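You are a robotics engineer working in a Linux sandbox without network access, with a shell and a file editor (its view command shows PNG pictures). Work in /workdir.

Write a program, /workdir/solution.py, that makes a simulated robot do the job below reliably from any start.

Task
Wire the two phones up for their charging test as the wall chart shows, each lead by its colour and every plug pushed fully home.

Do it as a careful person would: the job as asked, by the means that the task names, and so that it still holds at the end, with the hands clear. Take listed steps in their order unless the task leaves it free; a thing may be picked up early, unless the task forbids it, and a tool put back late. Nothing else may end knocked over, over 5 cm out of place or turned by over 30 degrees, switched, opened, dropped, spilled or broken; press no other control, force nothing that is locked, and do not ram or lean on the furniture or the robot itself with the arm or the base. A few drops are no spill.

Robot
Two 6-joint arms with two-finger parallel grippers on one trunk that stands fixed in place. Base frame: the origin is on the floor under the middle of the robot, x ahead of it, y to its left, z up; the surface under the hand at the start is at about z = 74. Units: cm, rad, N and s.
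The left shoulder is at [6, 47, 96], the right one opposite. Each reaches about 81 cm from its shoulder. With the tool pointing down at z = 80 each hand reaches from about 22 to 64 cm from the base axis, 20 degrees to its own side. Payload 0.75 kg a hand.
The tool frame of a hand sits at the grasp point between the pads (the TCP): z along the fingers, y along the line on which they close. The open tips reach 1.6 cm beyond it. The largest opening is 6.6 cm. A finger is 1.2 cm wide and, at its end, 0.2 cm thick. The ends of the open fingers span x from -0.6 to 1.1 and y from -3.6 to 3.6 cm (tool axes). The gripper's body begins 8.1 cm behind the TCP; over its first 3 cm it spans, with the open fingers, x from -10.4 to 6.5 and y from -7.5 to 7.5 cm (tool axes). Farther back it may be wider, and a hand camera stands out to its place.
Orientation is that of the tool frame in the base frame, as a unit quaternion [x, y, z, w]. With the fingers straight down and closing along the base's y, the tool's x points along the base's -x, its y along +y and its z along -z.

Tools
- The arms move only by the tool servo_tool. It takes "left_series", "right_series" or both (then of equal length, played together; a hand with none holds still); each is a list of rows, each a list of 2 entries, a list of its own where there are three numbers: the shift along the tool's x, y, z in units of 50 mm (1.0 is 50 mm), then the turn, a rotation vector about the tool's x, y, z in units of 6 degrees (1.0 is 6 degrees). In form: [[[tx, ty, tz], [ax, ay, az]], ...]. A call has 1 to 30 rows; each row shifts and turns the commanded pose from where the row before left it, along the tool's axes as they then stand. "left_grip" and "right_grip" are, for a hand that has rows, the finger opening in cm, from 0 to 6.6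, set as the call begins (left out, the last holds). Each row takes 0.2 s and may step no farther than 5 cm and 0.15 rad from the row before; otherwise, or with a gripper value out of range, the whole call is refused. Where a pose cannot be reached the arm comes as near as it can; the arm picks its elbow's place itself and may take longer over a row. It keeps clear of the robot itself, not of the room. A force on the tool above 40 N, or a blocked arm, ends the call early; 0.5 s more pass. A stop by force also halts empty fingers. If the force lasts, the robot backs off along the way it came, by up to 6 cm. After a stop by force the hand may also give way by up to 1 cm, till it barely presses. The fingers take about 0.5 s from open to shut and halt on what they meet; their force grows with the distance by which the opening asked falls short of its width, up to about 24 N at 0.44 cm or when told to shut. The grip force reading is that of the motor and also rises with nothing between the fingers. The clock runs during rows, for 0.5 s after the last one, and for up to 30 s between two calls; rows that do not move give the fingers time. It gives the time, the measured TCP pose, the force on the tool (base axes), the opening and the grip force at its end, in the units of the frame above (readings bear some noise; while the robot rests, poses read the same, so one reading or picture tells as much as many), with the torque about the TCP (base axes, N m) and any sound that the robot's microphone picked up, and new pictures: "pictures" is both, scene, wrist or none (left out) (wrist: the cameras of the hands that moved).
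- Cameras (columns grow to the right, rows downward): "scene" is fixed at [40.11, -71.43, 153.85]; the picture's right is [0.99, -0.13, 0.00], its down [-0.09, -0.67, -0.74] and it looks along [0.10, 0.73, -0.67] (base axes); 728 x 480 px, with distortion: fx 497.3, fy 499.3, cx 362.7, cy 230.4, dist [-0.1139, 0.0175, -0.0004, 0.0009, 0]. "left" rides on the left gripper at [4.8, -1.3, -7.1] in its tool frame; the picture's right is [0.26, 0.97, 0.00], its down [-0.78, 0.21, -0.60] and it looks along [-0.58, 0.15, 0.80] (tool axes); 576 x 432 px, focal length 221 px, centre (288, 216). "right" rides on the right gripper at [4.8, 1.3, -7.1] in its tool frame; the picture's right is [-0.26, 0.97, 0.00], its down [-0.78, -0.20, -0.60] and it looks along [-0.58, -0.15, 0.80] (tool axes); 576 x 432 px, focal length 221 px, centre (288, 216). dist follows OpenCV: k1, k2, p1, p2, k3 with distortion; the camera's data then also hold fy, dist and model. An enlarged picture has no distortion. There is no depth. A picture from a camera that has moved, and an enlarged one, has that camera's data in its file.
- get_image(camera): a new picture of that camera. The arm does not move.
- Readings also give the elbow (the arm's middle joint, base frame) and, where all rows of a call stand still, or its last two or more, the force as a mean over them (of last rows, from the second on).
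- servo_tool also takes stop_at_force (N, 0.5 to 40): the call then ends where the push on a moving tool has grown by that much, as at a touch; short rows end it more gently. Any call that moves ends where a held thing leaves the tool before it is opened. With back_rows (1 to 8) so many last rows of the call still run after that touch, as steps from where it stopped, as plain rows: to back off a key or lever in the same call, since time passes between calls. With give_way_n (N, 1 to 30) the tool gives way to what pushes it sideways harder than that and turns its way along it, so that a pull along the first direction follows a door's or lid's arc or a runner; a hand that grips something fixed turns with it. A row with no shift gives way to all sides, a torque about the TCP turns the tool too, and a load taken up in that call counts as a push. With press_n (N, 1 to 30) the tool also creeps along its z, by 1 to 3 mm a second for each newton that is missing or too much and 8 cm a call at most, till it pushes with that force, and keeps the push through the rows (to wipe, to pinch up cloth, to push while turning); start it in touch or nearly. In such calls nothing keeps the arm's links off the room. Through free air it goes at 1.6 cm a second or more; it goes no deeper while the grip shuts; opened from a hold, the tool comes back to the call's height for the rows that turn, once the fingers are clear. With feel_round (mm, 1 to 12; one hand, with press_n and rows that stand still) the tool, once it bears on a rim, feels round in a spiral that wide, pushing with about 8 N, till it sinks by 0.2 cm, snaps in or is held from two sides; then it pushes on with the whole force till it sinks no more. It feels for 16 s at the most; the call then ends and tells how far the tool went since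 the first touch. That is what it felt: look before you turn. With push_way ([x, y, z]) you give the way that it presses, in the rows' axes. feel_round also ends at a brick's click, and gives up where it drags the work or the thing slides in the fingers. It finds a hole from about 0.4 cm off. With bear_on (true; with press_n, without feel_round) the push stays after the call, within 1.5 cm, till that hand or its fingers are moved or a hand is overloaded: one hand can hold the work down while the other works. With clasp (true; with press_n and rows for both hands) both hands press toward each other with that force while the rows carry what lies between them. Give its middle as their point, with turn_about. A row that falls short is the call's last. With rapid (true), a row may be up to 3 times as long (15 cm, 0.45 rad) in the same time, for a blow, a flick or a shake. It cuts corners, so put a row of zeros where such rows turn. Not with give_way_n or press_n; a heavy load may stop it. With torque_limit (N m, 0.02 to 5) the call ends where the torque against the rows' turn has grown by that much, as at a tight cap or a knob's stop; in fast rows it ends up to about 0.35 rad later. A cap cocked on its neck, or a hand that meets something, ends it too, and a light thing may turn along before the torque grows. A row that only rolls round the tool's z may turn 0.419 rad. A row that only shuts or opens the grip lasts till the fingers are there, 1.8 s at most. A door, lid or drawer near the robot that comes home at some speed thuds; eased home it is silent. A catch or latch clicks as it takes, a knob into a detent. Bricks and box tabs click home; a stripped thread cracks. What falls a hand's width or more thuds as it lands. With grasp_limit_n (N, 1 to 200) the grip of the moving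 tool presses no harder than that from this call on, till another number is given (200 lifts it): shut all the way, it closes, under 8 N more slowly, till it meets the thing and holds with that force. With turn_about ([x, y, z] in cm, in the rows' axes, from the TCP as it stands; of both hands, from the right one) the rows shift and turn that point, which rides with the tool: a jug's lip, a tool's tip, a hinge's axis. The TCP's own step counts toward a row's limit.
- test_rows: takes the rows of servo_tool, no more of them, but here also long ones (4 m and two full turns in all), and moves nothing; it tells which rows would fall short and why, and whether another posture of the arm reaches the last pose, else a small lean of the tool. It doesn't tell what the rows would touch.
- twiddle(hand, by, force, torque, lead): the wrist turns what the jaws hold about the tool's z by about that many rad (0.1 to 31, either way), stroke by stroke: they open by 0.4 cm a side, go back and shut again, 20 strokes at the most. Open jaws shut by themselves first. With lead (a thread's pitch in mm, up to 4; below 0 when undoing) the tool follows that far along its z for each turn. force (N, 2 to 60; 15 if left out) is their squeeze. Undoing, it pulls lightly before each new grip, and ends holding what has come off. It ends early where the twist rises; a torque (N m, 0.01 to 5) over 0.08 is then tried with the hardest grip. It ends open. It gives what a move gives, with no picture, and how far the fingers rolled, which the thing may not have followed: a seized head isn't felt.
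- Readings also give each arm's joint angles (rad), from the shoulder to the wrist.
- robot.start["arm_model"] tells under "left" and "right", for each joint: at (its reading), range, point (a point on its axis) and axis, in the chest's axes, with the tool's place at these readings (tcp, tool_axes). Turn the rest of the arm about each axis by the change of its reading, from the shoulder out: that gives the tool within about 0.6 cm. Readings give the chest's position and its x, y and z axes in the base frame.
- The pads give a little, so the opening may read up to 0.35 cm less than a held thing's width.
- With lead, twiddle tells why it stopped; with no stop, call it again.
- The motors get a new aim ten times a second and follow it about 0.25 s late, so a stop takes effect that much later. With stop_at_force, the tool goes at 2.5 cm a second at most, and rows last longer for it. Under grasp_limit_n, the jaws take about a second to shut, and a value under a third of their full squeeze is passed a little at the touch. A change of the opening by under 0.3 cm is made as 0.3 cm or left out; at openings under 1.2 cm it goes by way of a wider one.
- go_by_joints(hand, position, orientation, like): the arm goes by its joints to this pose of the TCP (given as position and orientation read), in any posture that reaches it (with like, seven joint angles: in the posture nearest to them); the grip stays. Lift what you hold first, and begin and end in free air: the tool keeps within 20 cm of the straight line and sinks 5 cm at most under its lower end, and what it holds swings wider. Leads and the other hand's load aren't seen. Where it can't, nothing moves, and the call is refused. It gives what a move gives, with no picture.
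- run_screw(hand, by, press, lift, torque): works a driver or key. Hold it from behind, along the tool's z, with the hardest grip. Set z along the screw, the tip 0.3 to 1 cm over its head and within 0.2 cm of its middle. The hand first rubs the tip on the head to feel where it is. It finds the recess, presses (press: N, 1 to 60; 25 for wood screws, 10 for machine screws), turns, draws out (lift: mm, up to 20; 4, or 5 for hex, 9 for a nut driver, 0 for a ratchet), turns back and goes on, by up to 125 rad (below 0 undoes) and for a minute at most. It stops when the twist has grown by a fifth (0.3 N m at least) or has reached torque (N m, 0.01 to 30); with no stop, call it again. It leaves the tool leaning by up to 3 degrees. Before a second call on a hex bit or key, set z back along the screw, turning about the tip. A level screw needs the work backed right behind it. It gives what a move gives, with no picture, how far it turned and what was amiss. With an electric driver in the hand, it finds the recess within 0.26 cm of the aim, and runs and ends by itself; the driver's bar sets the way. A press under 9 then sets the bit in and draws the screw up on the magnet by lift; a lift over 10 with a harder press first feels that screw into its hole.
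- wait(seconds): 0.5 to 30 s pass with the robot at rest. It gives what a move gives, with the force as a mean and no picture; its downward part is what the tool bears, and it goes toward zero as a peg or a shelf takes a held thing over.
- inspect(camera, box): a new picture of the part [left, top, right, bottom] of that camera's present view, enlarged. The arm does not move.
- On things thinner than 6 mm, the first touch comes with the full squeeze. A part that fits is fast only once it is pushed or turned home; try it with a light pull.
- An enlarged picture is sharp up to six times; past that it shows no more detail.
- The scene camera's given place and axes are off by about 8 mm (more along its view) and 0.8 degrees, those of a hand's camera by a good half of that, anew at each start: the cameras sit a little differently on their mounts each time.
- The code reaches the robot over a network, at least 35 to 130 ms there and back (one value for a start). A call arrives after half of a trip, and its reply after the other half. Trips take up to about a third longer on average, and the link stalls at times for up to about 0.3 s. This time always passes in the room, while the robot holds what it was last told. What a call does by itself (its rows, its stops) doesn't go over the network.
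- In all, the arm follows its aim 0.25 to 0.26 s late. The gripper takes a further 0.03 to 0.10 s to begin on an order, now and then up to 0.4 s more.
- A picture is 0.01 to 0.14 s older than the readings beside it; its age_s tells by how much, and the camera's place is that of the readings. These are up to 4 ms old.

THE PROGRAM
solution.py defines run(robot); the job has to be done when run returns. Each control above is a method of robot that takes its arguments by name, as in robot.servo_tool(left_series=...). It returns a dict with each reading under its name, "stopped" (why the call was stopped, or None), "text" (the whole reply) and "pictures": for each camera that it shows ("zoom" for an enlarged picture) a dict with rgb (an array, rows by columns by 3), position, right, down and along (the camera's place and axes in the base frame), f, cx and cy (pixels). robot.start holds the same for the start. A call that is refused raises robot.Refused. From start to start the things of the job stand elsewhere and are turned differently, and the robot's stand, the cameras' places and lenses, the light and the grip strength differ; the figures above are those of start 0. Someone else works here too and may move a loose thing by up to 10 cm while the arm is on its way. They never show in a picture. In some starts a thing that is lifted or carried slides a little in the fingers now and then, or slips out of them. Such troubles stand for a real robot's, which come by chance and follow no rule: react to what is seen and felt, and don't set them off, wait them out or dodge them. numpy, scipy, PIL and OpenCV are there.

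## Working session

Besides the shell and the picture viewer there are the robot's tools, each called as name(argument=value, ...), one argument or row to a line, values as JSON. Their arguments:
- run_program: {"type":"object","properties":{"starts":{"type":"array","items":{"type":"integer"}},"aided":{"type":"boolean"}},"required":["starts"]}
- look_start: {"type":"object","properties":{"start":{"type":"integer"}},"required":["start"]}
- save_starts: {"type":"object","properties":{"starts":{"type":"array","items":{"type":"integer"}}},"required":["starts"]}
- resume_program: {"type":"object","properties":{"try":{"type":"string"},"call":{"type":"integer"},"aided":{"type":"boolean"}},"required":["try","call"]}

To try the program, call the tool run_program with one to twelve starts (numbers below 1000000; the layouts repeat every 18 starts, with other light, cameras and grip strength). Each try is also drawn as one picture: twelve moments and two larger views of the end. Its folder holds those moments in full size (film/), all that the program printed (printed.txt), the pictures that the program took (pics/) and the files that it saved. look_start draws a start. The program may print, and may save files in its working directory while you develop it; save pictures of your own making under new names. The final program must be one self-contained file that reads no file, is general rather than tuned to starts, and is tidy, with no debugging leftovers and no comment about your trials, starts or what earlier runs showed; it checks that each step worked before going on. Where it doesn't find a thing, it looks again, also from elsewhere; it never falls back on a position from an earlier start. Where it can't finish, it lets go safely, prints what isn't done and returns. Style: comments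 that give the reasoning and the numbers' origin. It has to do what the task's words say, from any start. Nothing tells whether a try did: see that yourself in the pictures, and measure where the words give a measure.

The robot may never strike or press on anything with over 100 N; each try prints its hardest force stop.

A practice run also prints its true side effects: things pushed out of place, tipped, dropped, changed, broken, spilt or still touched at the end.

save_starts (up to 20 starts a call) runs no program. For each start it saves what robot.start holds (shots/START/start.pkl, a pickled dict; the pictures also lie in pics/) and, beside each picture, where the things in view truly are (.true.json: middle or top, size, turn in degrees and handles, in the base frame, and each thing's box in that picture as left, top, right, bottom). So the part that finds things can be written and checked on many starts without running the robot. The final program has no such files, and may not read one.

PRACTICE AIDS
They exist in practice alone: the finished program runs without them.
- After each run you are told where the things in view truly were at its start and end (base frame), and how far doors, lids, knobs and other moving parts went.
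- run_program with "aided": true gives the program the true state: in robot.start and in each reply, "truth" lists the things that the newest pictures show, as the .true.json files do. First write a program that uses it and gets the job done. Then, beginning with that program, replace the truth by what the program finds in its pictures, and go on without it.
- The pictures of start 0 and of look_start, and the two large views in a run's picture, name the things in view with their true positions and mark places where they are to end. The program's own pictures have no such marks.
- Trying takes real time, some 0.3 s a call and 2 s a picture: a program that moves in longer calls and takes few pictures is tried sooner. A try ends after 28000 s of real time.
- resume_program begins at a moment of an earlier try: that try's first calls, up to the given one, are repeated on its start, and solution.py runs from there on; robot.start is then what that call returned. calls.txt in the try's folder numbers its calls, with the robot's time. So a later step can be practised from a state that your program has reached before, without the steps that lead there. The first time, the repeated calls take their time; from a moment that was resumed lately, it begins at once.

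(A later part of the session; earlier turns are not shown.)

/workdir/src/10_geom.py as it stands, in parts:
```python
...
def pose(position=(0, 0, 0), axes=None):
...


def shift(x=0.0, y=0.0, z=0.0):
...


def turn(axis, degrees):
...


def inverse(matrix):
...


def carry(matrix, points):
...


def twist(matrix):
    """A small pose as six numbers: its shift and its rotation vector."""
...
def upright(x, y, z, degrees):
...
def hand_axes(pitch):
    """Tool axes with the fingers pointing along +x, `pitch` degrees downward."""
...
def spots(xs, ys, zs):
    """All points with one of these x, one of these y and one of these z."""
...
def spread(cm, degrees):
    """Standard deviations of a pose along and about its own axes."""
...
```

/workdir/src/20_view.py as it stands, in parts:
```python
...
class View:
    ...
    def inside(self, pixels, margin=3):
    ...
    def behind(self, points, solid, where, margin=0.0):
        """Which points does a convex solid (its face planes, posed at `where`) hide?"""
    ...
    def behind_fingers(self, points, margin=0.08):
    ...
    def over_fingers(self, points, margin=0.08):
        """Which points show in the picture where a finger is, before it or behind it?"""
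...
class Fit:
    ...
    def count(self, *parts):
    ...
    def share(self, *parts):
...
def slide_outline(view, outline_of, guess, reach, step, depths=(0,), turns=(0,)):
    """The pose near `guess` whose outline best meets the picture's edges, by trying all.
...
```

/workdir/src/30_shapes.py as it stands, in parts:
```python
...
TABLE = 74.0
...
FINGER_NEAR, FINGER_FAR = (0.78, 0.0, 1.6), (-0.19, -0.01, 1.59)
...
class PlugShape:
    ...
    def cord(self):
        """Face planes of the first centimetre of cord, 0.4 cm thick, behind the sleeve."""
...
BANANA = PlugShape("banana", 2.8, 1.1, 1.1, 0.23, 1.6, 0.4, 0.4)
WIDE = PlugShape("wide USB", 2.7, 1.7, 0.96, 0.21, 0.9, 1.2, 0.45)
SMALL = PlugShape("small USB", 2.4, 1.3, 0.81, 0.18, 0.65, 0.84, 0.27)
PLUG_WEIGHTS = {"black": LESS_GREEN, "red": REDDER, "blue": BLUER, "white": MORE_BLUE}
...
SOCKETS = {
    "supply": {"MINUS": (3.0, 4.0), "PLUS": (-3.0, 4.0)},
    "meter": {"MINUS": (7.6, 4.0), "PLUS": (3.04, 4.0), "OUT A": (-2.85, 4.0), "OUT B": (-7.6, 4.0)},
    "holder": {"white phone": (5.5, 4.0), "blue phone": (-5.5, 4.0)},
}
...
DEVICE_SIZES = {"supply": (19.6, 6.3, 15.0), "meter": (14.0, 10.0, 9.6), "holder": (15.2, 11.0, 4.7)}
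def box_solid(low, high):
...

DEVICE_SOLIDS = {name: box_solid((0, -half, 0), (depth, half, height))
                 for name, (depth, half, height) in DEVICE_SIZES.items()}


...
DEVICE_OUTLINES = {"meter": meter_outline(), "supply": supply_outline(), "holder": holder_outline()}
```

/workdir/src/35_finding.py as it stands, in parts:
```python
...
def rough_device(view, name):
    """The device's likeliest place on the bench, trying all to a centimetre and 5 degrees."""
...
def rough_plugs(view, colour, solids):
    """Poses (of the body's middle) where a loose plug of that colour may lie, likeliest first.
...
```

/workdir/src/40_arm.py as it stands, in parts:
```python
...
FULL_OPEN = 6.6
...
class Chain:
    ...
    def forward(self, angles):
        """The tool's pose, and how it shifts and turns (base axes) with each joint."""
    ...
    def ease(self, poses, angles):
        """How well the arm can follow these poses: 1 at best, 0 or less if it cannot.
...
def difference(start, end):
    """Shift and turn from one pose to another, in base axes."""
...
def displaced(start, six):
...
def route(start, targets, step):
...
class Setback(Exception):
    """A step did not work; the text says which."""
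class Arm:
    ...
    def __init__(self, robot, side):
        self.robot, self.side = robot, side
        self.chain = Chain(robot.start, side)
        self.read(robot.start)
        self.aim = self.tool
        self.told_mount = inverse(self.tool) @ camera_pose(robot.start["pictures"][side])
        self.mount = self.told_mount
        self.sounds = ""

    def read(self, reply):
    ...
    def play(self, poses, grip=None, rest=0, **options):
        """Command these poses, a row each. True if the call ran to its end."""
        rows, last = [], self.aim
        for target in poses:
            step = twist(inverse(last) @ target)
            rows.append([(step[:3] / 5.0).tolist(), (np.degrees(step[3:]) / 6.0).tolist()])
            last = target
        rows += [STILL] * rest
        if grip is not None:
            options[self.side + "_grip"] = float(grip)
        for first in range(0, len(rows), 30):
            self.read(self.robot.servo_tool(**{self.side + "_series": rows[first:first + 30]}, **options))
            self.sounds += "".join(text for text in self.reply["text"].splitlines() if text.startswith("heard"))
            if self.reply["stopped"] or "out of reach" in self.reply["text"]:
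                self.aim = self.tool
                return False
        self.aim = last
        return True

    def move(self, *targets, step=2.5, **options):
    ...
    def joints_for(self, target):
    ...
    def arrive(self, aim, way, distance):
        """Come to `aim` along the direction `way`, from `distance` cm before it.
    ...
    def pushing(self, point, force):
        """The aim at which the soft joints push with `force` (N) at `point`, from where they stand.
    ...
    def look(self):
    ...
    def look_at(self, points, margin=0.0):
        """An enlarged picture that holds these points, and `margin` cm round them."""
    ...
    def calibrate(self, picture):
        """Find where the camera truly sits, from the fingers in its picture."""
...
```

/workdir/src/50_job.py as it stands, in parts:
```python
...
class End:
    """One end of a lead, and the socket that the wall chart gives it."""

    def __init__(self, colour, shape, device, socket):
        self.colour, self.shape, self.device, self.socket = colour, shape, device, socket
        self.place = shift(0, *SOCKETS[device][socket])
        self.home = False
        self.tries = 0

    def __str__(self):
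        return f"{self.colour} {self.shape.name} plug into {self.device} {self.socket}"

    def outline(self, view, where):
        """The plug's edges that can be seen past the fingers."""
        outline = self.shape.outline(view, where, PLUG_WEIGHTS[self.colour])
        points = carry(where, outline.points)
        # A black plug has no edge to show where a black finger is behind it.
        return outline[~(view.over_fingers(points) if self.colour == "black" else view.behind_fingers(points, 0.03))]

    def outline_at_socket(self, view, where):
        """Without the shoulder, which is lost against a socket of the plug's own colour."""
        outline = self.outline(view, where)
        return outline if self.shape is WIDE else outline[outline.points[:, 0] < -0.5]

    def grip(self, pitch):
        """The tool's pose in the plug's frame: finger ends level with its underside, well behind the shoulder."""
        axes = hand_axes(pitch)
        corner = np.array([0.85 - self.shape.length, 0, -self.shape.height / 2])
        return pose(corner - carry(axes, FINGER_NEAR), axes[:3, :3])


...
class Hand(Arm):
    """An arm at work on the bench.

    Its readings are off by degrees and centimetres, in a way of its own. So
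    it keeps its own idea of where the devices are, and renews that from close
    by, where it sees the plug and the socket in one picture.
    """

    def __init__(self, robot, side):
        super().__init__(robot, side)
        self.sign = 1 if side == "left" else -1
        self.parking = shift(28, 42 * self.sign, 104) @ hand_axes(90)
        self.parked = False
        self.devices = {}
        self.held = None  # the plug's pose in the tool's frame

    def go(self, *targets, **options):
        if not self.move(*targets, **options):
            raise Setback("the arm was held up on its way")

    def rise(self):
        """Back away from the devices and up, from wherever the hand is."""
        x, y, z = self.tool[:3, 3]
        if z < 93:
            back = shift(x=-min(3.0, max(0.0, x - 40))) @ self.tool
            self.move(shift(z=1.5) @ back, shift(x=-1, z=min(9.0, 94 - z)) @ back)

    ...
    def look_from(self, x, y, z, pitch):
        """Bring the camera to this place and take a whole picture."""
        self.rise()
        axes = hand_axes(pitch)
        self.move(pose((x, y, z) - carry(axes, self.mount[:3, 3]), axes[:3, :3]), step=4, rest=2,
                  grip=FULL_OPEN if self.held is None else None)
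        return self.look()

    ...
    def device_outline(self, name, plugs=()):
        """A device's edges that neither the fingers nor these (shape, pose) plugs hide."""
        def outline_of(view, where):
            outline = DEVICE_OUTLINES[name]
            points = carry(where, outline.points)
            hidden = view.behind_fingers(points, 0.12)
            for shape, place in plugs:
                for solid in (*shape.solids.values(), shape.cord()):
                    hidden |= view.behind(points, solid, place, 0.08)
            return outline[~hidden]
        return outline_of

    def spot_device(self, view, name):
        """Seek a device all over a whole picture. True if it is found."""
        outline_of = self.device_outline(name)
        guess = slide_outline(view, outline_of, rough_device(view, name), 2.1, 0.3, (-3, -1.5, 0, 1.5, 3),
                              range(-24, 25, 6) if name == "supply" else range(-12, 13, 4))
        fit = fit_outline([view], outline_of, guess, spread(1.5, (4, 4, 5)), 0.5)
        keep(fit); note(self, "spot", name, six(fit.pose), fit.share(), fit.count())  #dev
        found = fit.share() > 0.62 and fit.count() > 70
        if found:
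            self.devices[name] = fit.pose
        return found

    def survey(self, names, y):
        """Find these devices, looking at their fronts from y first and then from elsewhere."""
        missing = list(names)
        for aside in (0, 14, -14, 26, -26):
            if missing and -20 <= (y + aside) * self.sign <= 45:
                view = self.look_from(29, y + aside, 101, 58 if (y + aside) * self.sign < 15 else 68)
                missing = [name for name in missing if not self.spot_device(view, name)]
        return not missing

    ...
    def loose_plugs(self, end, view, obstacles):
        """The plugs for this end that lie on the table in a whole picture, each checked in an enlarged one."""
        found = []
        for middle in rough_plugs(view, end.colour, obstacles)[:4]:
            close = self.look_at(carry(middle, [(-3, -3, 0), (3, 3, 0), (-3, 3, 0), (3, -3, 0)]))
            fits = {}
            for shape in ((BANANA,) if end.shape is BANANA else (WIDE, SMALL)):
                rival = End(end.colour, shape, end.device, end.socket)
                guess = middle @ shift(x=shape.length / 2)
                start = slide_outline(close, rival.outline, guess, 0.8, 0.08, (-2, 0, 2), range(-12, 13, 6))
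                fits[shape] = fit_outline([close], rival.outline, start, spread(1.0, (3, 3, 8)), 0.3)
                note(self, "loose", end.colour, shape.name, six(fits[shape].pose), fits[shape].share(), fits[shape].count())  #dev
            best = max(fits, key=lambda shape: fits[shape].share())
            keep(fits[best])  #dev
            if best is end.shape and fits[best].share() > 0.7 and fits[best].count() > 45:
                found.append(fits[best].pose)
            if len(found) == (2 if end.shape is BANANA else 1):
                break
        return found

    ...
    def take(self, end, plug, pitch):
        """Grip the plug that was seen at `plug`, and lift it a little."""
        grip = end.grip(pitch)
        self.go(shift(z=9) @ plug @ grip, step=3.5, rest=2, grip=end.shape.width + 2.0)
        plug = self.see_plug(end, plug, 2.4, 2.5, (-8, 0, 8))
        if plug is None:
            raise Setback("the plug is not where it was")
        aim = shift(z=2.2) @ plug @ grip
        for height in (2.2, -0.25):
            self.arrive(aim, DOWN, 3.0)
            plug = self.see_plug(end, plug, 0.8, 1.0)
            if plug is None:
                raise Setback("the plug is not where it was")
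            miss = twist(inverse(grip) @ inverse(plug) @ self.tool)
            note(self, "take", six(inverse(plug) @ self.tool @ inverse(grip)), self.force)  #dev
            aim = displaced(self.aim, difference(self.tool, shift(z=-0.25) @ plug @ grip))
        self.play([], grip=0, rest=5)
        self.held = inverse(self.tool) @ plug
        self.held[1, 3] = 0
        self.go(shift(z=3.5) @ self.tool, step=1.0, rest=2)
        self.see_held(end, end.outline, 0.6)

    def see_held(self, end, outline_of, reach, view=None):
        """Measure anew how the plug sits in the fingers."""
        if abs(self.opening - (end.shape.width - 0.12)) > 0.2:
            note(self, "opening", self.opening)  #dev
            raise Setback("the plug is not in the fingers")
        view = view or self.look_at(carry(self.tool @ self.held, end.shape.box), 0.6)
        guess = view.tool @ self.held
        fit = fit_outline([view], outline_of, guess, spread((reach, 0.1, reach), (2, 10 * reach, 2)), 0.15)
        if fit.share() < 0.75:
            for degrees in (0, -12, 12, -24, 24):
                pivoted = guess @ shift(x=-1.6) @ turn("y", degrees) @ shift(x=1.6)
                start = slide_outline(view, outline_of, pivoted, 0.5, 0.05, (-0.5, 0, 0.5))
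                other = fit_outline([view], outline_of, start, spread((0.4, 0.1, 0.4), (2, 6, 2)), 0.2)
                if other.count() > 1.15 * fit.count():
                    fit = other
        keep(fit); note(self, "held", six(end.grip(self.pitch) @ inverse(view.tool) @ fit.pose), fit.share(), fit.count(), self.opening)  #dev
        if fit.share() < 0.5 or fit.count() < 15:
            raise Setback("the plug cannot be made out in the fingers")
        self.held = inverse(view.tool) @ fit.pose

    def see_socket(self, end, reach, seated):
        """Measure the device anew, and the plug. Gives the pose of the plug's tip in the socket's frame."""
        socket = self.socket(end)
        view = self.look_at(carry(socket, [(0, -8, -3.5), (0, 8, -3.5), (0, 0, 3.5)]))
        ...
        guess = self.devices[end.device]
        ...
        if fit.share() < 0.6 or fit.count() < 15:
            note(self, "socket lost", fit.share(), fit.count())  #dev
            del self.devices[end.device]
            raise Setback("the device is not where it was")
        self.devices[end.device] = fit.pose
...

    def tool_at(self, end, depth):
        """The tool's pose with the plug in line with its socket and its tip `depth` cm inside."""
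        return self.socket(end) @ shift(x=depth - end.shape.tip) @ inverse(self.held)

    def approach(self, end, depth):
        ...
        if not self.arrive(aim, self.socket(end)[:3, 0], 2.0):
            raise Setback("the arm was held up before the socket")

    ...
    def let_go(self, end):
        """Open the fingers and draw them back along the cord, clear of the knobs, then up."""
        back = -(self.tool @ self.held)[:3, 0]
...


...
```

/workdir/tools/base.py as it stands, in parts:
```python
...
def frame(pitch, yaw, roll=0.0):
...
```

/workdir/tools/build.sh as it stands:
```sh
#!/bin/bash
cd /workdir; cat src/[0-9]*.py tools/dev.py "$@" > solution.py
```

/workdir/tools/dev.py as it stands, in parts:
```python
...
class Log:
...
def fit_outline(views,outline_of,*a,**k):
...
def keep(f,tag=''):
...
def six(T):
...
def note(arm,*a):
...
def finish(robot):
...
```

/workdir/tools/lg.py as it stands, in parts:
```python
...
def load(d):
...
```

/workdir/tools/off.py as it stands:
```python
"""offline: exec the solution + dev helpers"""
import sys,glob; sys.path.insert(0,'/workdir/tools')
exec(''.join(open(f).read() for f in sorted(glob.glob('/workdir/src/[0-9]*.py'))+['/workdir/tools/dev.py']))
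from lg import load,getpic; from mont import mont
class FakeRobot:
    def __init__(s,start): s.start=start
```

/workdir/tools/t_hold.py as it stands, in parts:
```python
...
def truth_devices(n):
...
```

```bash
cd /workdir; mkdir -p old; cp -r src old/src_012; rm src/50_job.py
cat > src/50_hand.py <<'E'

# ---------------------------------------------------------------------------
# The leads' ends, and a hand that handles them.
# ---------------------------------------------------------------------------


class End:
    """One end of a lead, and the socket that the wall chart gives it."""

    def __init__(self, colour, shape, device, socket):
        self.colour, self.shape, self.device, self.socket = colour, shape, device, socket
        self.place = shift(0, *SOCKETS[device][socket])
        self.home = False
        self.trouble = "it was not tried"

    def __str__(self):
        return f"{self.colour} {self.shape.name} plug into {self.device} {self.socket}"

    def outline(self, view, where):
        """The plug's edges that can be seen past the fingers."""
        outline = self.shape.outline(view, where, PLUG_WEIGHTS[self.colour])
        points = carry(where, outline.points)
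        # A black plug has no edge to show where a black finger is behind it.
        return outline[~(view.over_fingers(points) if self.colour == "black" else view.behind_fingers(points, 0.03))]

    def outline_at_socket(self, view, where):
        """Without the shoulder, which is lost against a socket of the plug's own colour."""
        outline = self.outline(view, where)
        return outline if self.shape is WIDE else outline[outline.points[:, 0] < -0.5]

    def grip(self, pitch):
        """The tool's pose in the plug's frame: finger ends level with its underside, well behind the shoulder."""
        axes = hand_axes(pitch)
        corner = np.array([0.85 - self.shape.length, 0, -self.shape.height / 2])
        return pose(corner - carry(axes, FINGER_NEAR), axes[:3, :3])


DOWN = np.array([0.0, 0.0, -1.0])
CARRY_HEIGHT = 7.0  # of a plug's axis: over the plugs that are in, yet no long fall if it slips
LOOKOUT_HEIGHT = 11.0  # from here the camera sees the row of sockets under the shut fingers

# The hand as balls (x, y, z, radius) in tool axes: the fingers' backs and
# knuckles, the rail that they slide on, the two cameras and the wrist.
HAND_BALLS = np.array(
    [(-0.19 - 0.36 * back, y * (1 + 0.25 * back), 1.6 - back, 0.0) for back in range(7) for y in (-0.8, 0.8)]
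    + [(0, y, -6.0, 2.8) for y in (-1.8, 1.8)] + [(0, y, -9.6, 2.3) for y in (-5.3, -2, 2, 5.3)]
    + [(4.8, 0, -8.5, 1.9), (-8.2, 0, -10, 2.6), (-4.5, 0, -11, 2.3), (0, 0, -13, 3.5), (0, 0, -19, 3.5)])


def hands_apart(one, other):
    """The gap (cm) between two hands at these tool poses."""
    middles = [carry(tool, HAND_BALLS[:, :3]) for tool in (one, other)]
    return (np.linalg.norm(middles[0][:, None] - middles[1], axis=2) - HAND_BALLS[:, 3, None] - HAND_BALLS[:, 3]).min()


def pitch_of(tool):
    return float(np.degrees(np.arcsin(-tool[2, 2])))


class Hand(Arm):
    """An arm at work on the bench.

    Its readings are off by degrees and centimetres, in a way of its own. So
    it keeps its own idea of where the devices are, and renews that from close
    by, where it sees the plug and the socket in one picture.
    """

    def __init__(self, robot, side):
        super().__init__(robot, side)
        self.sign = 1 if side == "left" else -1
        self.parking = shift(28, 38 * self.sign, 104) @ hand_axes(90)
        self.ready = self.joints_for(shift(35, 15 * self.sign, 98) @ hand_axes(90))
        self.parked = False
        self.devices = {}  # poses by name
        self.surveyed = set()  # the devices that this hand has seen for itself
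        self.held = None  # the plug's pose in the tool's frame

    # -- Getting about --------------------------------------------------------

    def go(self, *targets, **options):
        if not self.move(*targets, **options):
            raise Setback("the arm was held up on its way")

    def rise(self):
        """Back away from the devices and up, from wherever the hand is."""
        x, _, z = self.tool[:3, 3]
        if z < 93:
            back = shift(x=-min(3.0, max(0.0, x - 40))) @ self.tool
            self.move(shift(z=1.5) @ back, shift(x=-1, z=min(9.0, 94 - z)) @ back)

    def park(self):
        if not self.parked:
            self.rise()
            self.move(shift(30, self.tool[1, 3], 102) @ hand_axes(90), self.parking, step=4, grip=FULL_OPEN)
            self.parked = True

    def clearance(self, tool, balls=HAND_BALLS):
        """The least gap (cm) between the hand at this pose and a device."""
        middles = carry(tool, balls[:, :3])
        gaps = []
        for name, where in self.devices.items():
            for box in DEVICE_BOXES[name]:
                outside = np.maximum(carry(inverse(where), middles) @ box[:, :3].T + box[:, 3], 0)
                gaps.append((np.linalg.norm(outside, axis=1) - balls[:, 3]).min())
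        return min(gaps)

    def ease_of(self, *targets):
        """How well the arm can go through these poses, from over the bench."""
        return self.chain.ease(route(self.chain.forward(self.ready)[0], targets, 6.0), self.ready)

    # -- Looking --------------------------------------------------------------

    def look_from(self, x, y, z, pitch):
        """Bring the camera to this place and take a whole picture."""
        self.rise()
        axes = hand_axes(pitch)
        self.move(pose((x, y, z) - carry(axes, self.mount[:3, 3]), axes[:3, :3]), step=4, rest=2, grip=FULL_OPEN)
        return self.look()

    def socket(self, end):
        return self.devices[end.device] @ end.place

    def device_outline(self, name, plugs=()):
        """A device's edges that neither the fingers nor these (shape, pose) plugs hide."""
        def outline_of(view, where):
            outline = DEVICE_OUTLINES[name]
            points = carry(where, outline.points)
            hidden = view.behind_fingers(points, 0.12)
            for shape, place in plugs:
                for solid in (*shape.solids.values(), shape.cord()):
                    hidden |= view.behind(points, solid, place, 0.08)
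            return outline[~hidden]
        return outline_of

    def spot_device(self, view, name):
        """Seek a device all over a whole picture. True if it is found."""
        outline_of = self.device_outline(name)
        guess = slide_outline(view, outline_of, rough_device(view, name), 2.1, 0.3, (-3, -1.5, 0, 1.5, 3),
                              range(-24, 25, 6) if name == "supply" else range(-12, 13, 4))
        fit = fit_outline([view], outline_of, guess, spread(1.5, (4, 4, 5)), 0.5)
        keep(fit); note(self, "spot", name, six(fit.pose), fit.share(), fit.count())  #dev
        found = fit.share() > 0.58 and fit.count() > 65
        if found:
            self.devices[name] = fit.pose
            self.surveyed.add(name)
        return found

    def survey(self, names, y):
        """Find these devices, looking at their fronts from y first and then from elsewhere."""
        for aside in (0, 14, -14, 26, -26):
            missing = [name for name in names if name not in self.surveyed]
            if missing and -16 <= (y + aside) * self.sign <= 45:
                view = self.look_from(29, y + aside, 101, 58 if (y + aside) * self.sign < 15 else 68)
                for name in missing:
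                    self.spot_device(view, name)

    def see_plug(self, end, guess, reach, margin, turns=(0,)):
        """Look closely for a plug that lies near `guess`, and give its pose."""
        view = self.look_at(carry(guess, end.shape.box), margin)
        start = slide_outline(view, end.outline, guess, reach, reach / 14, (-reach, 0, reach), turns)
        fit = fit_outline([view], end.outline, start, spread(1.0, (4, 4, 8)), 0.3)
        keep(fit); note(self, "plug", six(fit.pose), fit.share(), fit.count())  #dev
        if fit.share() < 0.55 or fit.count() < 25:
            raise Setback("the plug is not where it was")
        return fit.pose

    def loose_plugs(self, end, view, obstacles):
        """The plugs for this end that lie on the table in a whole picture, each checked in an enlarged one."""
        found = []
        for middle in rough_plugs(view, end.colour, obstacles)[:4]:
            close = self.look_at(carry(middle, spots((-3, 3), (-3, 3), 0)))
            fits = {}
            for shape in ((BANANA,) if end.shape is BANANA else (WIDE, SMALL)):
                rival = End(end.colour, shape, end.device, end.socket)
                guess = middle @ shift(x=shape.length / 2)
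                start = slide_outline(close, rival.outline, guess, 0.8, 0.08, (-2, 0, 2), range(-12, 13, 6))
                fits[shape] = fit_outline([close], rival.outline, start, spread(1.0, (3, 3, 8)), 0.3)
            best = max(fits, key=lambda shape: fits[shape].share())
            keep(fits[best]); note(self, "loose", end.colour, best.name, six(fits[best].pose), [round(f.share(), 2) for f in fits.values()], fits[best].count())  #dev
            if best is end.shape and fits[best].share() > 0.7 and fits[best].count() > 45:
                found.append(fits[best].pose)
            if len(found) == (2 if end.shape is BANANA else 1):
                break
        return found

    def see_held(self, end, outline_of, reach, view=None):
        """Measure anew how the plug sits in the fingers."""
        # The pads give by about 0.12 cm.
        if abs(self.opening - (end.shape.width - 0.12)) > 0.2:
            note(self, "opening", self.opening)  #dev
            raise Setback("the plug is not in the fingers")
        view = view or self.look_at(carry(self.tool @ self.held, end.shape.box), 0.6)
        guess = view.tool @ self.held
        fit = fit_outline([view], outline_of, guess, spread((reach, 0.1, reach), (2, 10 * reach, 2)), 0.15)
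        if fit.share() < 0.75:
            for degrees in (0, -12, 12, -24, 24):
                pivoted = guess @ shift(x=-1.6) @ turn("y", degrees) @ shift(x=1.6)
                start = slide_outline(view, outline_of, pivoted, 0.5, 0.05, (-0.5, 0, 0.5))
                other = fit_outline([view], outline_of, start, spread((0.4, 0.1, 0.4), (2, 6, 2)), 0.2)
                if other.count() > 1.15 * fit.count():
                    fit = other
        keep(fit)  #dev
        if fit.share() < 0.5 or fit.count() < 15:
            note(self, "held lost", fit.share(), fit.count())  #dev
            raise Setback("the plug cannot be made out in the fingers")
        change = inverse(self.held) @ inverse(view.tool) @ fit.pose  #dev
        if np.abs(twist(change) * [1, 1, 1, 3, 3, 3]).max() > 0.06 or fit.share() < 0.8: note(self, "held change", six(change), fit.share(), fit.count(), self.opening)  #dev
        self.held = inverse(view.tool) @ fit.pose

    def see_socket(self, end, reach, seated):
        """Measure plug and device anew. Gives the pose of the plug's tip in the socket's frame."""
        plug = carry(self.tool @ self.held, end.shape.box)
        view = self.look_at(np.vstack([plug, carry(self.socket(end), spots(0, (-8, 8), (-3.8, 3.0)))]))
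        self.see_held(end, end.outline_at_socket, 0.15, view)
        plugs = [(other.shape, self.socket(other)) for other in seated if other.device == end.device]
        outline_of = self.device_outline(end.device, plugs + [(end.shape, view.tool @ self.held)])
        guess = self.devices[end.device]
        start = slide_outline(view, outline_of, guess, reach, reach / 10, np.linspace(-reach, reach, 5),
                              (-4, 0, 4) if reach > 1.5 else (0,))
        fit = fit_outline([view], outline_of, start, spread(reach, 0.5 + 1.2 * reach), max(0.15, reach / 4))
        keep(fit)  #dev
        if fit.share() > 0.55 and fit.count() >= 8:
            self.devices[end.device] = fit.pose
        elif len(fit.parts) > 30 or reach > 1.5:
            note(self, "socket lost", fit.share(), fit.count())  #dev
            raise Setback("the device is not where it was")
        tip = inverse(self.socket(end)) @ view.tool @ self.held @ shift(x=end.shape.tip)
        note(self, "tip", six(tip), fit.share(), fit.count(), fit.count(end.socket))  #dev
        return tip

    # -- Taking a plug --------------------------------------------------------

    @staticmethod
    def hover(taking):
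        """Back along the fingers from a grip: the camera sees little that is straight below the hand."""
        return shift(z=2.5) @ taking @ shift(z=-6.5)

    def carrying(self, end, taking, held):
        """The tool's way from a plug on the table to the lookout before its socket."""
        lifted = shift(z=CARRY_HEIGHT - end.shape.height / 2) @ taking
        lookout = self.socket(end) @ shift(-end.shape.tip - 5.5, 0, LOOKOUT_HEIGHT - end.place[2, 3]) @ inverse(held)
        lifted[0, 3] = min(lifted[0, 3], max(lookout[0, 3], lifted[0, 3] - 3))
        if np.linalg.norm(lifted[:2, 3] - lookout[:2, 3]) < 8:
            return [lifted, lookout]
        # Halfway the hand is drawn back from the devices, and tipped down to keep the wrist bent.
        between = displaced(lifted, difference(lifted, lookout) / 2)
        between[0, 3] = min(lifted[0, 3], lookout[0, 3])
        return [lifted, between @ turn("y", max(0.0, 66 - pitch_of(between))), lookout]

    def pitch_merit(self, end, pitch, plug=None):
        """How good a grip at this pitch is for putting the plug in, and for taking it; 0 or less: impossible."""
        grip = end.grip(pitch)
        seated = self.socket(end) @ grip
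        # Shut on a plug that is home, the fingers are 0.7 cm from the front at best.
        merits = [self.clearance(seated) / 0.7]
        way = [shift(x=-5, z=7) @ seated, seated]
        if plug is not None:
            taking = plug @ grip
            merits.append(self.clearance(taking) / 2.0)
            way = [self.hover(taking), taking, *self.carrying(end, taking, inverse(grip)), seated]
        merit = min(1.0, *merits)
        return min(merit, self.ease_of(*way)) * (1 - abs(pitch - 56) / 80) if merit > 0 else 0.0

    def best_pitch(self, end, plug=None):
        """The best merit and its pitch. Under 40 degrees the hand's camera would sweep the table."""
        return max((self.pitch_merit(end, pitch, plug), pitch) for pitch in range(40, 77, 4))

    def take(self, end, plug, pitch):
        """Grip the plug that was seen at `plug`, and lift it a little."""
        grip = end.grip(pitch)
        self.go(self.hover(plug @ grip), step=3.5, rest=2, grip=end.shape.width + 2.0)
        plug = self.see_plug(end, plug, 2.4, 2.5, (-8, 0, 8))
        aim = shift(z=2.2) @ plug @ grip
        for attempt in range(4):
            self.arrive(aim, DOWN, 3.0)
            plug = self.see_plug(end, plug, 0.8, 1.0)
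            ahead, aside, above = (inverse(plug) @ self.tool)[:3, 3] - grip[:3, 3]
            note(self, "take", six(inverse(plug) @ self.tool @ inverse(grip)), self.force)  #dev
            if attempt and abs(ahead) < 0.3 and abs(aside) < 0.4 and above < 0.3:
                break
            # Aimed a little into the table, so that it stops the fingers at the right height.
            aim = displaced(self.aim, difference(self.tool, shift(z=-0.25) @ plug @ grip))
        self.play([], grip=0, rest=5)
        self.held = inverse(self.tool) @ plug
        self.held[1, 3] = 0
        self.go(shift(z=3.5) @ self.tool, step=1.0, rest=2)
        self.see_held(end, end.outline, 0.6)
        return plug

    def let_go(self, end):
        """Open the fingers and draw them back along the cord, clear of the knobs, then up."""
        back = -(self.tool @ self.held)[:3, 0]
        self.play([], grip=end.shape.width + 1.2, rest=3)
        self.held = None
        self.move(pose(1.5 * back) @ shift(z=0.8) @ self.tool, pose(4 * back) @ shift(z=5) @ self.tool, step=1.5, rest=2)

    def put_down(self, end, plug):
        """Lay the held plug on the table at this pose."""
        if self.opening > 0.3:
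            back = pose(-3.0 * (self.tool @ self.held)[:3, 0]) @ self.tool
            lying = plug @ inverse(self.held)
            high = TABLE + CARRY_HEIGHT
            self.move(back, shift(z=max(0.0, high - back[2, 3])) @ back, shift(z=high - lying[2, 3]) @ lying, step=2.0)
            self.move(shift(z=0.3) @ lying, step=1.0, rest=2)
        self.let_go(end)

    # -- Putting it in --------------------------------------------------------

    def tool_at(self, end, depth):
        """The tool's pose with the plug in line with its socket and its tip `depth` cm inside."""
        return self.socket(end) @ shift(x=depth - end.shape.tip) @ inverse(self.held)

    def approach(self, end, depth):
        aim = displaced(self.aim, difference(self.tool, self.tool_at(end, depth)))
        if not self.arrive(aim, self.socket(end)[:3, 0], 2.0):
            raise Setback("the arm was held up before the socket")

    def bring(self, end, seated):
        """Carry the plug that was just lifted to 2.5 cm before its socket."""
        self.go(*self.carrying(end, shift(z=-3.5) @ self.tool, self.held), step=2.0, rest=2)
        self.see_socket(end, 2.5, seated)
        self.go(self.tool_at(end, -4.5), step=1.5)
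        self.arrive(self.tool_at(end, -2.5), self.socket(end)[:3, 0], 2.0)
        self.see_socket(end, 1.0, seated)

    def set_in(self, end, seated):
        """Line the tip up with the hole by sight, and set it in the hole's mouth."""
        for _ in range(4):
            if self.clearance(self.tool_at(end, end.shape.tip)) < 0.15:
                raise Setback("the plug has slid too far in the fingers")
            self.approach(end, -0.7)
            tip = self.see_socket(end, 0.4, seated)
            if np.hypot(*tip[1:3, 3]) < 0.15 and np.abs(twist(tip)[3:]).max() < np.radians(2):
                break
        self.approach(end, 0.4)

    def feel_in(self, end, seated):
        """Let the tip feel its way into the hole, as far as it goes lightly. Gives its depth."""
        way = self.aim[:3, :3].T @ self.socket(end)[:3, 0]
        self.play([], rest=10, press_n=8, feel_round=3, push_way=way.tolist())
        self.aim = self.tool
        return self.see_socket(end, 0.6, seated)[0, 3]

    def push_home(self, end, depth):
        """Push straight, harder by steps, till the plug snaps in or the device gives way."""
        axis, start = self.socket(end)[:3, 0], self.tool
        for force in (8, 11, 14, 17, 20, 23):
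            if self.snapped or axis @ (self.tool[:3, 3] - start[:3, 3]) > end.shape.tip - depth + 0.5:
                break
            went = self.move(self.pushing((self.tool @ self.held)[:3, 3], force * axis), step=1.0, rest=2)
            note(self, "push", force, self.socket(end)[:3, :3].T @ (self.tool[:3, 3] - start[:3, 3]), self.socket(end)[:3, :3].T @ self.force, self.snapped)  #dev
            if not went:
                break
        self.move(self.tool, step=1.0, rest=1)

    # -- Holding the meter down -----------------------------------------------

    def best_hold(self, end, other):
        """Where to press on the meter while the other hand is at `other`: (merit, tool pose or None).

        The nearer to the plug's line, the less the meter can turn about the fingers.
        """
        shoulder, holds = self.chain.points[1], []
        for spot in spots(np.arange(2.5, 12, 3), np.arange(-7.5, 8, 2.5), DEVICE_SIZES["meter"][2]):
            point = carry(self.devices["meter"], spot)
            outward = np.degrees(np.arctan2(*(point - shoulder)[1::-1]))
            for inward, pitch, _ in spots((0, 15, 30, 45, 60), (32, 42, 52, 62), 0):
                axes = turn("z", outward - self.sign * inward) @ hand_axes(pitch)
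                tool = pose(point - carry(axes, FINGER_NEAR), axes[:3, :3])
                # The wrist is 20 cm behind the TCP; at 60.6 cm from the shoulder the elbow is straight.
                if np.linalg.norm(carry(tool, (0, 0, -20)) - shoulder) < 58.5:
                    gap = min(hands_apart(tool, other), 1.5 + self.clearance(tool, HAND_BALLS[HAND_BALLS[:, 3] > 0]))
                    holds.append((min(gap, 5.0) - abs(spot[1] - end.place[1, 3]) / 8, gap, tool))
        for merit, gap, tool in sorted(holds, key=lambda hold: -hold[0])[:12]:
            if gap > 1.0 and self.ease_of(*self.hold_way(tool)) > 0.15:
                self.gap = gap  #dev
                return merit, tool
        return -3.0, None

    def hold_way(self, tool):
        """From its own side and from above, over the supply's top."""
        above = shift(z=4.0) @ tool
        return [shift(-3, 14 * self.sign, 10) @ above, shift(z=5) @ above @ shift(z=-3), above, tool]

    def hold_down(self, tool):
        """Set the shut fingers on the meter and press down with 22 N, which doubles its grip on the mat."""
        self.parked = False
        self.way_back = self.hold_way(tool)[-2::-1]
        self.go(*self.way_back[::-1], step=3.5, grip=0)
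        self.go(shift(z=-3.0) @ tool, step=0.7, rest=2)
        note(self, "hold touch", difference(self.tool, self.aim)[:3], self.force, self.gap)  #dev
        self.go(self.pushing(carry(self.tool, FINGER_NEAR), 22 * DOWN), step=1.0, rest=2)
        note(self, "hold", difference(tool, self.tool)[:3], self.force)  #dev

    def release(self):
        self.move(self.tool, step=1.5)
        self.move(*self.way_back, self.parking, step=3.5)
        self.parked = True
E
cat > src/60_job.py <<'E'


# ---------------------------------------------------------------------------
# The job.
# ---------------------------------------------------------------------------


def wall_chart():
    return [End("black", BANANA, "supply", "MINUS"), End("black", BANANA, "meter", "MINUS"),
            End("red", BANANA, "supply", "PLUS"), End("red", BANANA, "meter", "PLUS"),
            End("blue", WIDE, "meter", "OUT B"), End("blue", SMALL, "holder", "blue phone"),
            End("white", WIDE, "meter", "OUT A"), End("white", SMALL, "holder", "white phone")]


class Job:
    def __init__(self, robot):
        self.hands = [Hand(robot, side) for side in ("left", "right")]
        self.ends = wall_chart()
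        for hand in self.hands:
            hand.calibrate(robot.start["pictures"][hand.side])

    def other(self, hand):
        return self.hands[hand is self.hands[0]]

    def use(self, hand):
        """Only one arm moves about over the bench at a time."""
        self.other(hand).park()
        hand.parked = False
        return hand

    def seated(self):
        return [end for end in self.ends if end.home]

    def survey(self):
        """Each hand finds the meter and the device on its own side, and takes the other's word for the third."""
        for hand, names in zip(self.hands[::-1], (("meter", "holder"), ("meter", "supply"))):
            if not hand.surveyed.issuperset(names):
                self.use(hand).survey(names, 10 * hand.sign)
        for hand in self.hands:
            for name in self.other(hand).surveyed - hand.surveyed:
                hand.devices[name] = self.other(hand).devices[name]

    def obstacles(self, hand):
        solids = [(box_solid((-0.8, -half - 0.8, 0), (depth + 0.8, half + 0.8, height + 0.5)), hand.devices[name])
                  for name, (depth, half, height) in DEVICE_SIZES.items() if name in hand.devices]
        plug = box_solid((-4.5, -1.6, -1.5), (0, 1.6, 1.5))
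        return solids + [(plug, hand.socket(end)) for end in self.seated() if end.device in hand.devices]

    def find(self, hand, end):
        y = hand.socket(end)[1, 3]
        for x, aside in ((40, 0), (47, 12), (47, -12), (33, 0), (40, 26), (40, -26)):
            if -10 <= (y + aside) * hand.sign <= 48:
                view = hand.look_from(x, y + aside, 108, 100)
                plugs = hand.loose_plugs(end, view, self.obstacles(hand))
                if plugs:
                    # The supply stands left of the meter: it takes the left plug, so the lead isn't twisted.
                    return max(plugs, key=lambda plug: plug[1, 3] * (1 if end.device == "supply" else -1))
        raise Setback("the plug is not to be seen")

    def merit(self, hand, end, plug=None):
        """How well this hand can do this end, with the other one's help at the meter: (merit, pitch)."""
        if end.device not in hand.surveyed:
            return 0.0, None
        merit, pitch = hand.best_pitch(end, plug)
        if merit > 0 and end.device == "meter":
            helper = self.other(hand)
            hold = helper.best_hold(end, helper.socket(end) @ end.grip(pitch))[0]
            merit = np.sqrt(merit) * (hold + 3.5) / 8.5
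        return merit, pitch

    def plug_in(self, hand, end):
        """Put in the plug that the hand has lifted."""
        seated, helper = self.seated(), self.other(hand)
        hand.bring(end, seated)
        hand.snapped = False
        hand.set_in(end, seated)
        hold = helper.best_hold(end, helper.socket(end) @ inverse(hand.held))[1] if end.device == "meter" else None
        try:
            if hold is not None:
                helper.hold_down(hold)
            depth = hand.feel_in(end, seated)
            if depth < 0.25:
                raise Setback("the plug does not find the hole")
            hand.push_home(end, depth)
            depth = hand.see_socket(end, 1.0, seated)[0, 3]
            hand.robot.inspect(camera="scene", box=[250, 110, 550, 335])  #dev
        finally:
            if hold is not None:
                helper.release()
        if not hand.snapped:
            raise Setback("the plug does not snap home")

    def connect(self, end):
        self.survey()
        hand = self.use(max(self.hands, key=lambda hand: self.merit(hand, end)[0]))
        plug = self.find(hand, end)
        merit, pitch = self.merit(hand, end, plug)
        note(hand, "PLAN", end, merit, pitch)  #dev
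        if merit <= 0:
            raise Setback("the plug cannot be reached")
        try:
            plug = hand.take(end, plug, pitch)
            self.plug_in(hand, end)
            hand.let_go(end)
            end.home = True
        finally:
            if hand.held is not None:
                hand.put_down(end, plug)

    def do(self):
        for end in self.ends:
            try:
                self.connect(end)
            except Setback as setback:
                note(self.hands[0], "SETBACK", end, setback)  #dev
                print(f"Not done: {end}: {setback}.")
                for hand in self.hands:
                    hand.surveyed.clear()
        for hand in self.hands:
            hand.park()


def run(robot):
    robot = Log(robot)  #dev
    Job(robot).do()
    finish(robot)  #dev
E
python3 - <<'E'
s=open('/workdir/src/30_shapes.py').read()
s=s.replace('''DEVICE_SOLIDS = {name: box_solid((0, -half, 0), (depth, half, height))
                 for name, (depth, half, height) in DEVICE_SIZES.items()}
''','''DEVICE_BOXES = {name: [box_solid((0, -half, 0), (depth, half, height))]
                for name, (depth, half, height) in DEVICE_SIZES.items()}
# The supply's two knobs stand out above its sockets, and must not be touched.
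DEVICE_BOXES["supply"] += [box_solid((-1.3, y - 0.9, 6.4), (0, y + 0.9, 8.2)) for y in (-3, 3)]
''')
open('/workdir/src/30_shapes.py','w').write(s)
s=open('/workdir/src/40_arm.py').read()
s=s.replace('''        self.sounds = ""
''','''        self.snapped = False  # set when a plug is heard to snap in
''')
s=s.replace('''            self.sounds += "".join(text for text in self.reply["text"].splitlines() if text.startswith("heard"))
''','''            self.snapped |= "snap" in "".join(text for text in self.reply["text"].splitlines() if text.startswith("heard"))
''')
open('/workdir/src/40_arm.py','w').write(s)
E
cat > tools/t_plan.py <<'E'
exec(open('/workdir/tools/t_hold.py').read().split("if __name__")[0])
import time
def truth_plugs(n):
    th=sum((json.load(open(f))['things'] for f in glob.glob(f'/workdir/shots/{n}/pics/*.true.json')),[]); P={}
    for t in th:
        if t['name'].endswith('plug'):
            h=(t['yaw']+180)%180-90
            P.setdefault(t['name'],{})[tuple(t['centre'])]=upright(*t['centre'],h)@shift(x=1.1)
    return P
for n in range(18):
    st=pickle.load(open(f'/workdir/shots/{n}/start.pkl','rb')); d=truth_devices(n); P=truth_plugs(n)
    J=Job(FakeRobot(st)); out=f'{n:2d}'; t0=time.time()
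    for h in J.hands: h.devices=d; h.surveyed=set(d)
    for e in J.ends:
        ps=list(P.get(f'{e.colour} {e.shape.name.lower()} plug',{}).values())
        if not ps: out+=' | ?'; continue
        plug=max(ps,key=lambda p:p[1,3]*(1 if e.device=='supply' else -1))
        m=[J.merit(h,e,plug) for h in J.hands]; i=int(m[1][0]>m[0][0]); J.merit(J.hands[i],e,plug)
        out+=f" | {'LR'[i]}{m[i][0]:.1f} {m[i][1]}"+(f" g{getattr(J.hands[1-i],'gap',-9):.0f}" if e.device=='meter' else '')
        for h in J.hands: h.gap=-9
    print(out,f'{time.time()-t0:.0f}s')
E
python3 tools/t_plan.py
```

```text
 0 | L0.1 56 | L0.7 52 g5 | L0.9 48 | L0.9 56 g5 | R0.8 56 g5 | R1.0 56 | R0.4 44 g4 | R1.0 56 4s
 1 | L0.8 44 | L0.9 56 g5 | L0.8 44 | L0.5 56 g5 | R0.7 52 g5 | R0.9 64 | L0.0 76 g-9 | R0.9 48 4s
 2 | L0.9 52 | L0.6 44 g5 | L0.3 40 | R0.6 56 g2 | R0.7 56 g4 | R0.8 44 | R0.6 52 g3 | R0.5 76 3s
 3 | L0.6 56 | L0.8 56 g5 | L0.7 44 | L0.8 48 g5 | R0.5 44 g5 | R0.9 60 | L0.0 76 g-9 | R1.0 56 3s
 4 | L0.3 52 | L0.7 48 g5 | L0.9 52 | L0.6 56 g5 | L0.5 52 g2 | L0.0 None | L0.0 76 g-9 | L0.0 None 2s
 5 | L0.9 52 | L0.8 56 g5 | L0.0 76 | L0.8 56 g5 | R0.4 44 g5 | R1.0 56 | L0.0 76 g-9 | R1.0 56 3s
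 6 | L0.8 56 | L0.9 56 g5 | L0.8 56 | R0.3 40 g3 | R0.9 56 g5 | R0.8 44 | R0.4 72 g4 | R0.5 76 4s
 7 | L0.9 52 | L0.8 56 g5 | L0.6 56 | R0.5 56 g1 | R0.7 56 g4 | L0.0 None | R0.7 56 g3 | L0.0 None 5s
 8 | L0.9 52 | L0.8 56 g5 | L0.9 48 | L0.8 56 g5 | R0.5 60 g5 | R1.0 56 | R0.4 40 g4 | R1.0 56 5s
 9 | L0.8 56 | L0.8 56 g5 | L0.5 60 | L0.8 56 g5 | L0.6 56 g2 | R1.0 56 | L0.0 76 g-9 | R0.8 52 4s
10 | L0.9 52 | L0.3 40 g5 | L0.5 48 | R0.5 56 g1 | R0.5 68 g3 | R0.8 68 | R0.4 72 g2 | R0.6 72 4s
11 | L0.9 52 | L0.9 56 g5 | L0.9 52 | L0.5 52 g5 | R0.7 72 g5 | R0.7 72 | R0.8 52 g4 | R0.7 52 4s
12 | L0.6 44 | L0.6 48 g5 | L0.9 52 | R0.6 56 g2 | R0.6 68 g3 | R0.7 72 | R0.3 76 g2 | R0.5 76 4s
13 | L0.9 52 | L0.9 56 g5 | L0.8 56 | R0.3 40 g3 | R0.8 60 g5 | L0.0 None | R0.7 56 g4 | L0.0 None 3s
14 | L0.4 56 | L0.7 52 g5 | L0.8 40 | L0.7 56 g4 | L0.0 48 g-9 | R1.0 56 | L0.0 76 g-9 | R1.0 56 4s
15 | L0.9 52 | L0.6 48 g5 | L0.0 76 | R0.1 68 g-9 | R0.6 52 g3 | R0.6 76 | R0.2 76 g2 | R0.4 64 4s
16 | L0.9 52 | L0.9 56 g5 | L0.9 52 | L0.6 64 g5 | R0.8 56 g4 | R1.0 56 | R0.4 52 g3 | R1.0 56 4s
17 | L0.0 64 | L0.7 72 g5 | L0.9 52 | L0.5 52 g5 | R0.8 56 g4 | R0.9 48 | R0.6 56 g2 | R1.0 56 3s
```

```bash
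cd /workdir; tools/build.sh; python3 -c "compile(open('solution.py').read(),'s','exec')"
```

```text
(no output)
```

run_program(
  starts=[0],
  aided=true,
)

```text
start 0: the program ran to its end; ended at 471 s after 283 calls; force stops 0; side effects: none; picture: runs/013_start0/film.png
truly, at the start (base frame, cm): red lead middle [30.4, 6.1, 74.3]; red banana plug middle [41.2, 12.4, 74.5], turned -79.0 degrees; red banana plug middle [42.8, 4.6, 74.5], turned -79.0 degrees; black lead middle [30.4, 30.5, 74.3]; black banana plug middle [42.8, 31.3, 74.5], turned -105.0 degrees; black banana plug middle [40.7, 23.6, 74.5], turned -105.0 degrees; blue lead middle [27.3, -7.2, 74.2]; blue wide usb plug middle [38.7, -3.1, 74.5], turned -90.0 degrees; blue small usb plug middle [38.8, -11.1, 74.4], turned -90.0 degrees; white lead middle [34.9, -19.7, 74.2]; white wide usb plug middle [46.7, -22.2, 74.5], turned -121.0 degrees; white small usb plug middle [42.6, -29.1, 74.4], turned -121.0 degrees; charge meter middle [58.0, 5.5, 78.8], turned -90.0 degrees; bench supply middle [60.4, 25.3, 81.5], turned -92.0 degrees; phone holder middle [61.3, -17.6, 76.3], turned -89.0 degrees
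truly, at the end (base frame, cm): red lead middle [33.6, 12.5, 74.3]; red banana plug middle [47.3, 15.9, 74.5], turned -92.0 degrees; red banana plug middle [43.0, 5.1, 74.5], turned -100.0 degrees; black lead middle [30.1, 28.4, 74.3]; black banana plug middle [42.8, 30.6, 74.5], turned -92.0 degrees; black banana plug middle [40.8, 23.4, 74.5], turned -95.0 degrees; blue lead middle [24.2, -2.1, 74.2]; blue wide usb plug middle [37.3, -3.0, 74.5], turned -103.0 degrees; blue small usb plug middle [33.1, -5.3, 74.4], turned -84.0 degrees; white lead middle [34.7, -19.5, 74.2]; white wide usb plug middle [46.4, -20.4, 74.5], turned -124.0 degrees; white small usb plug middle [42.8, -29.6, 74.4], turned -122.0 degrees; bench supply middle [60.3, 25.3, 81.5], turned -92.0 degrees
Not done: black banana plug into supply MINUS: the arm was held up on its way.
Not done: black banana plug into meter MINUS: the plug does not snap home.
Not done: red banana plug into supply PLUS: the plug does not snap home.
Not done: red banana plug into meter PLUS: the plug does not snap home.
Not done: blue wide USB plug into meter OUT B: the plug does not find the hole.
Not done: blue small USB plug into holder blue phone: the device is not where it was.
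Not done: white wide USB plug into meter OUT A: the plug cannot be reached.
Not done: white small USB plug into holder white phone: the plug does not snap home.
```

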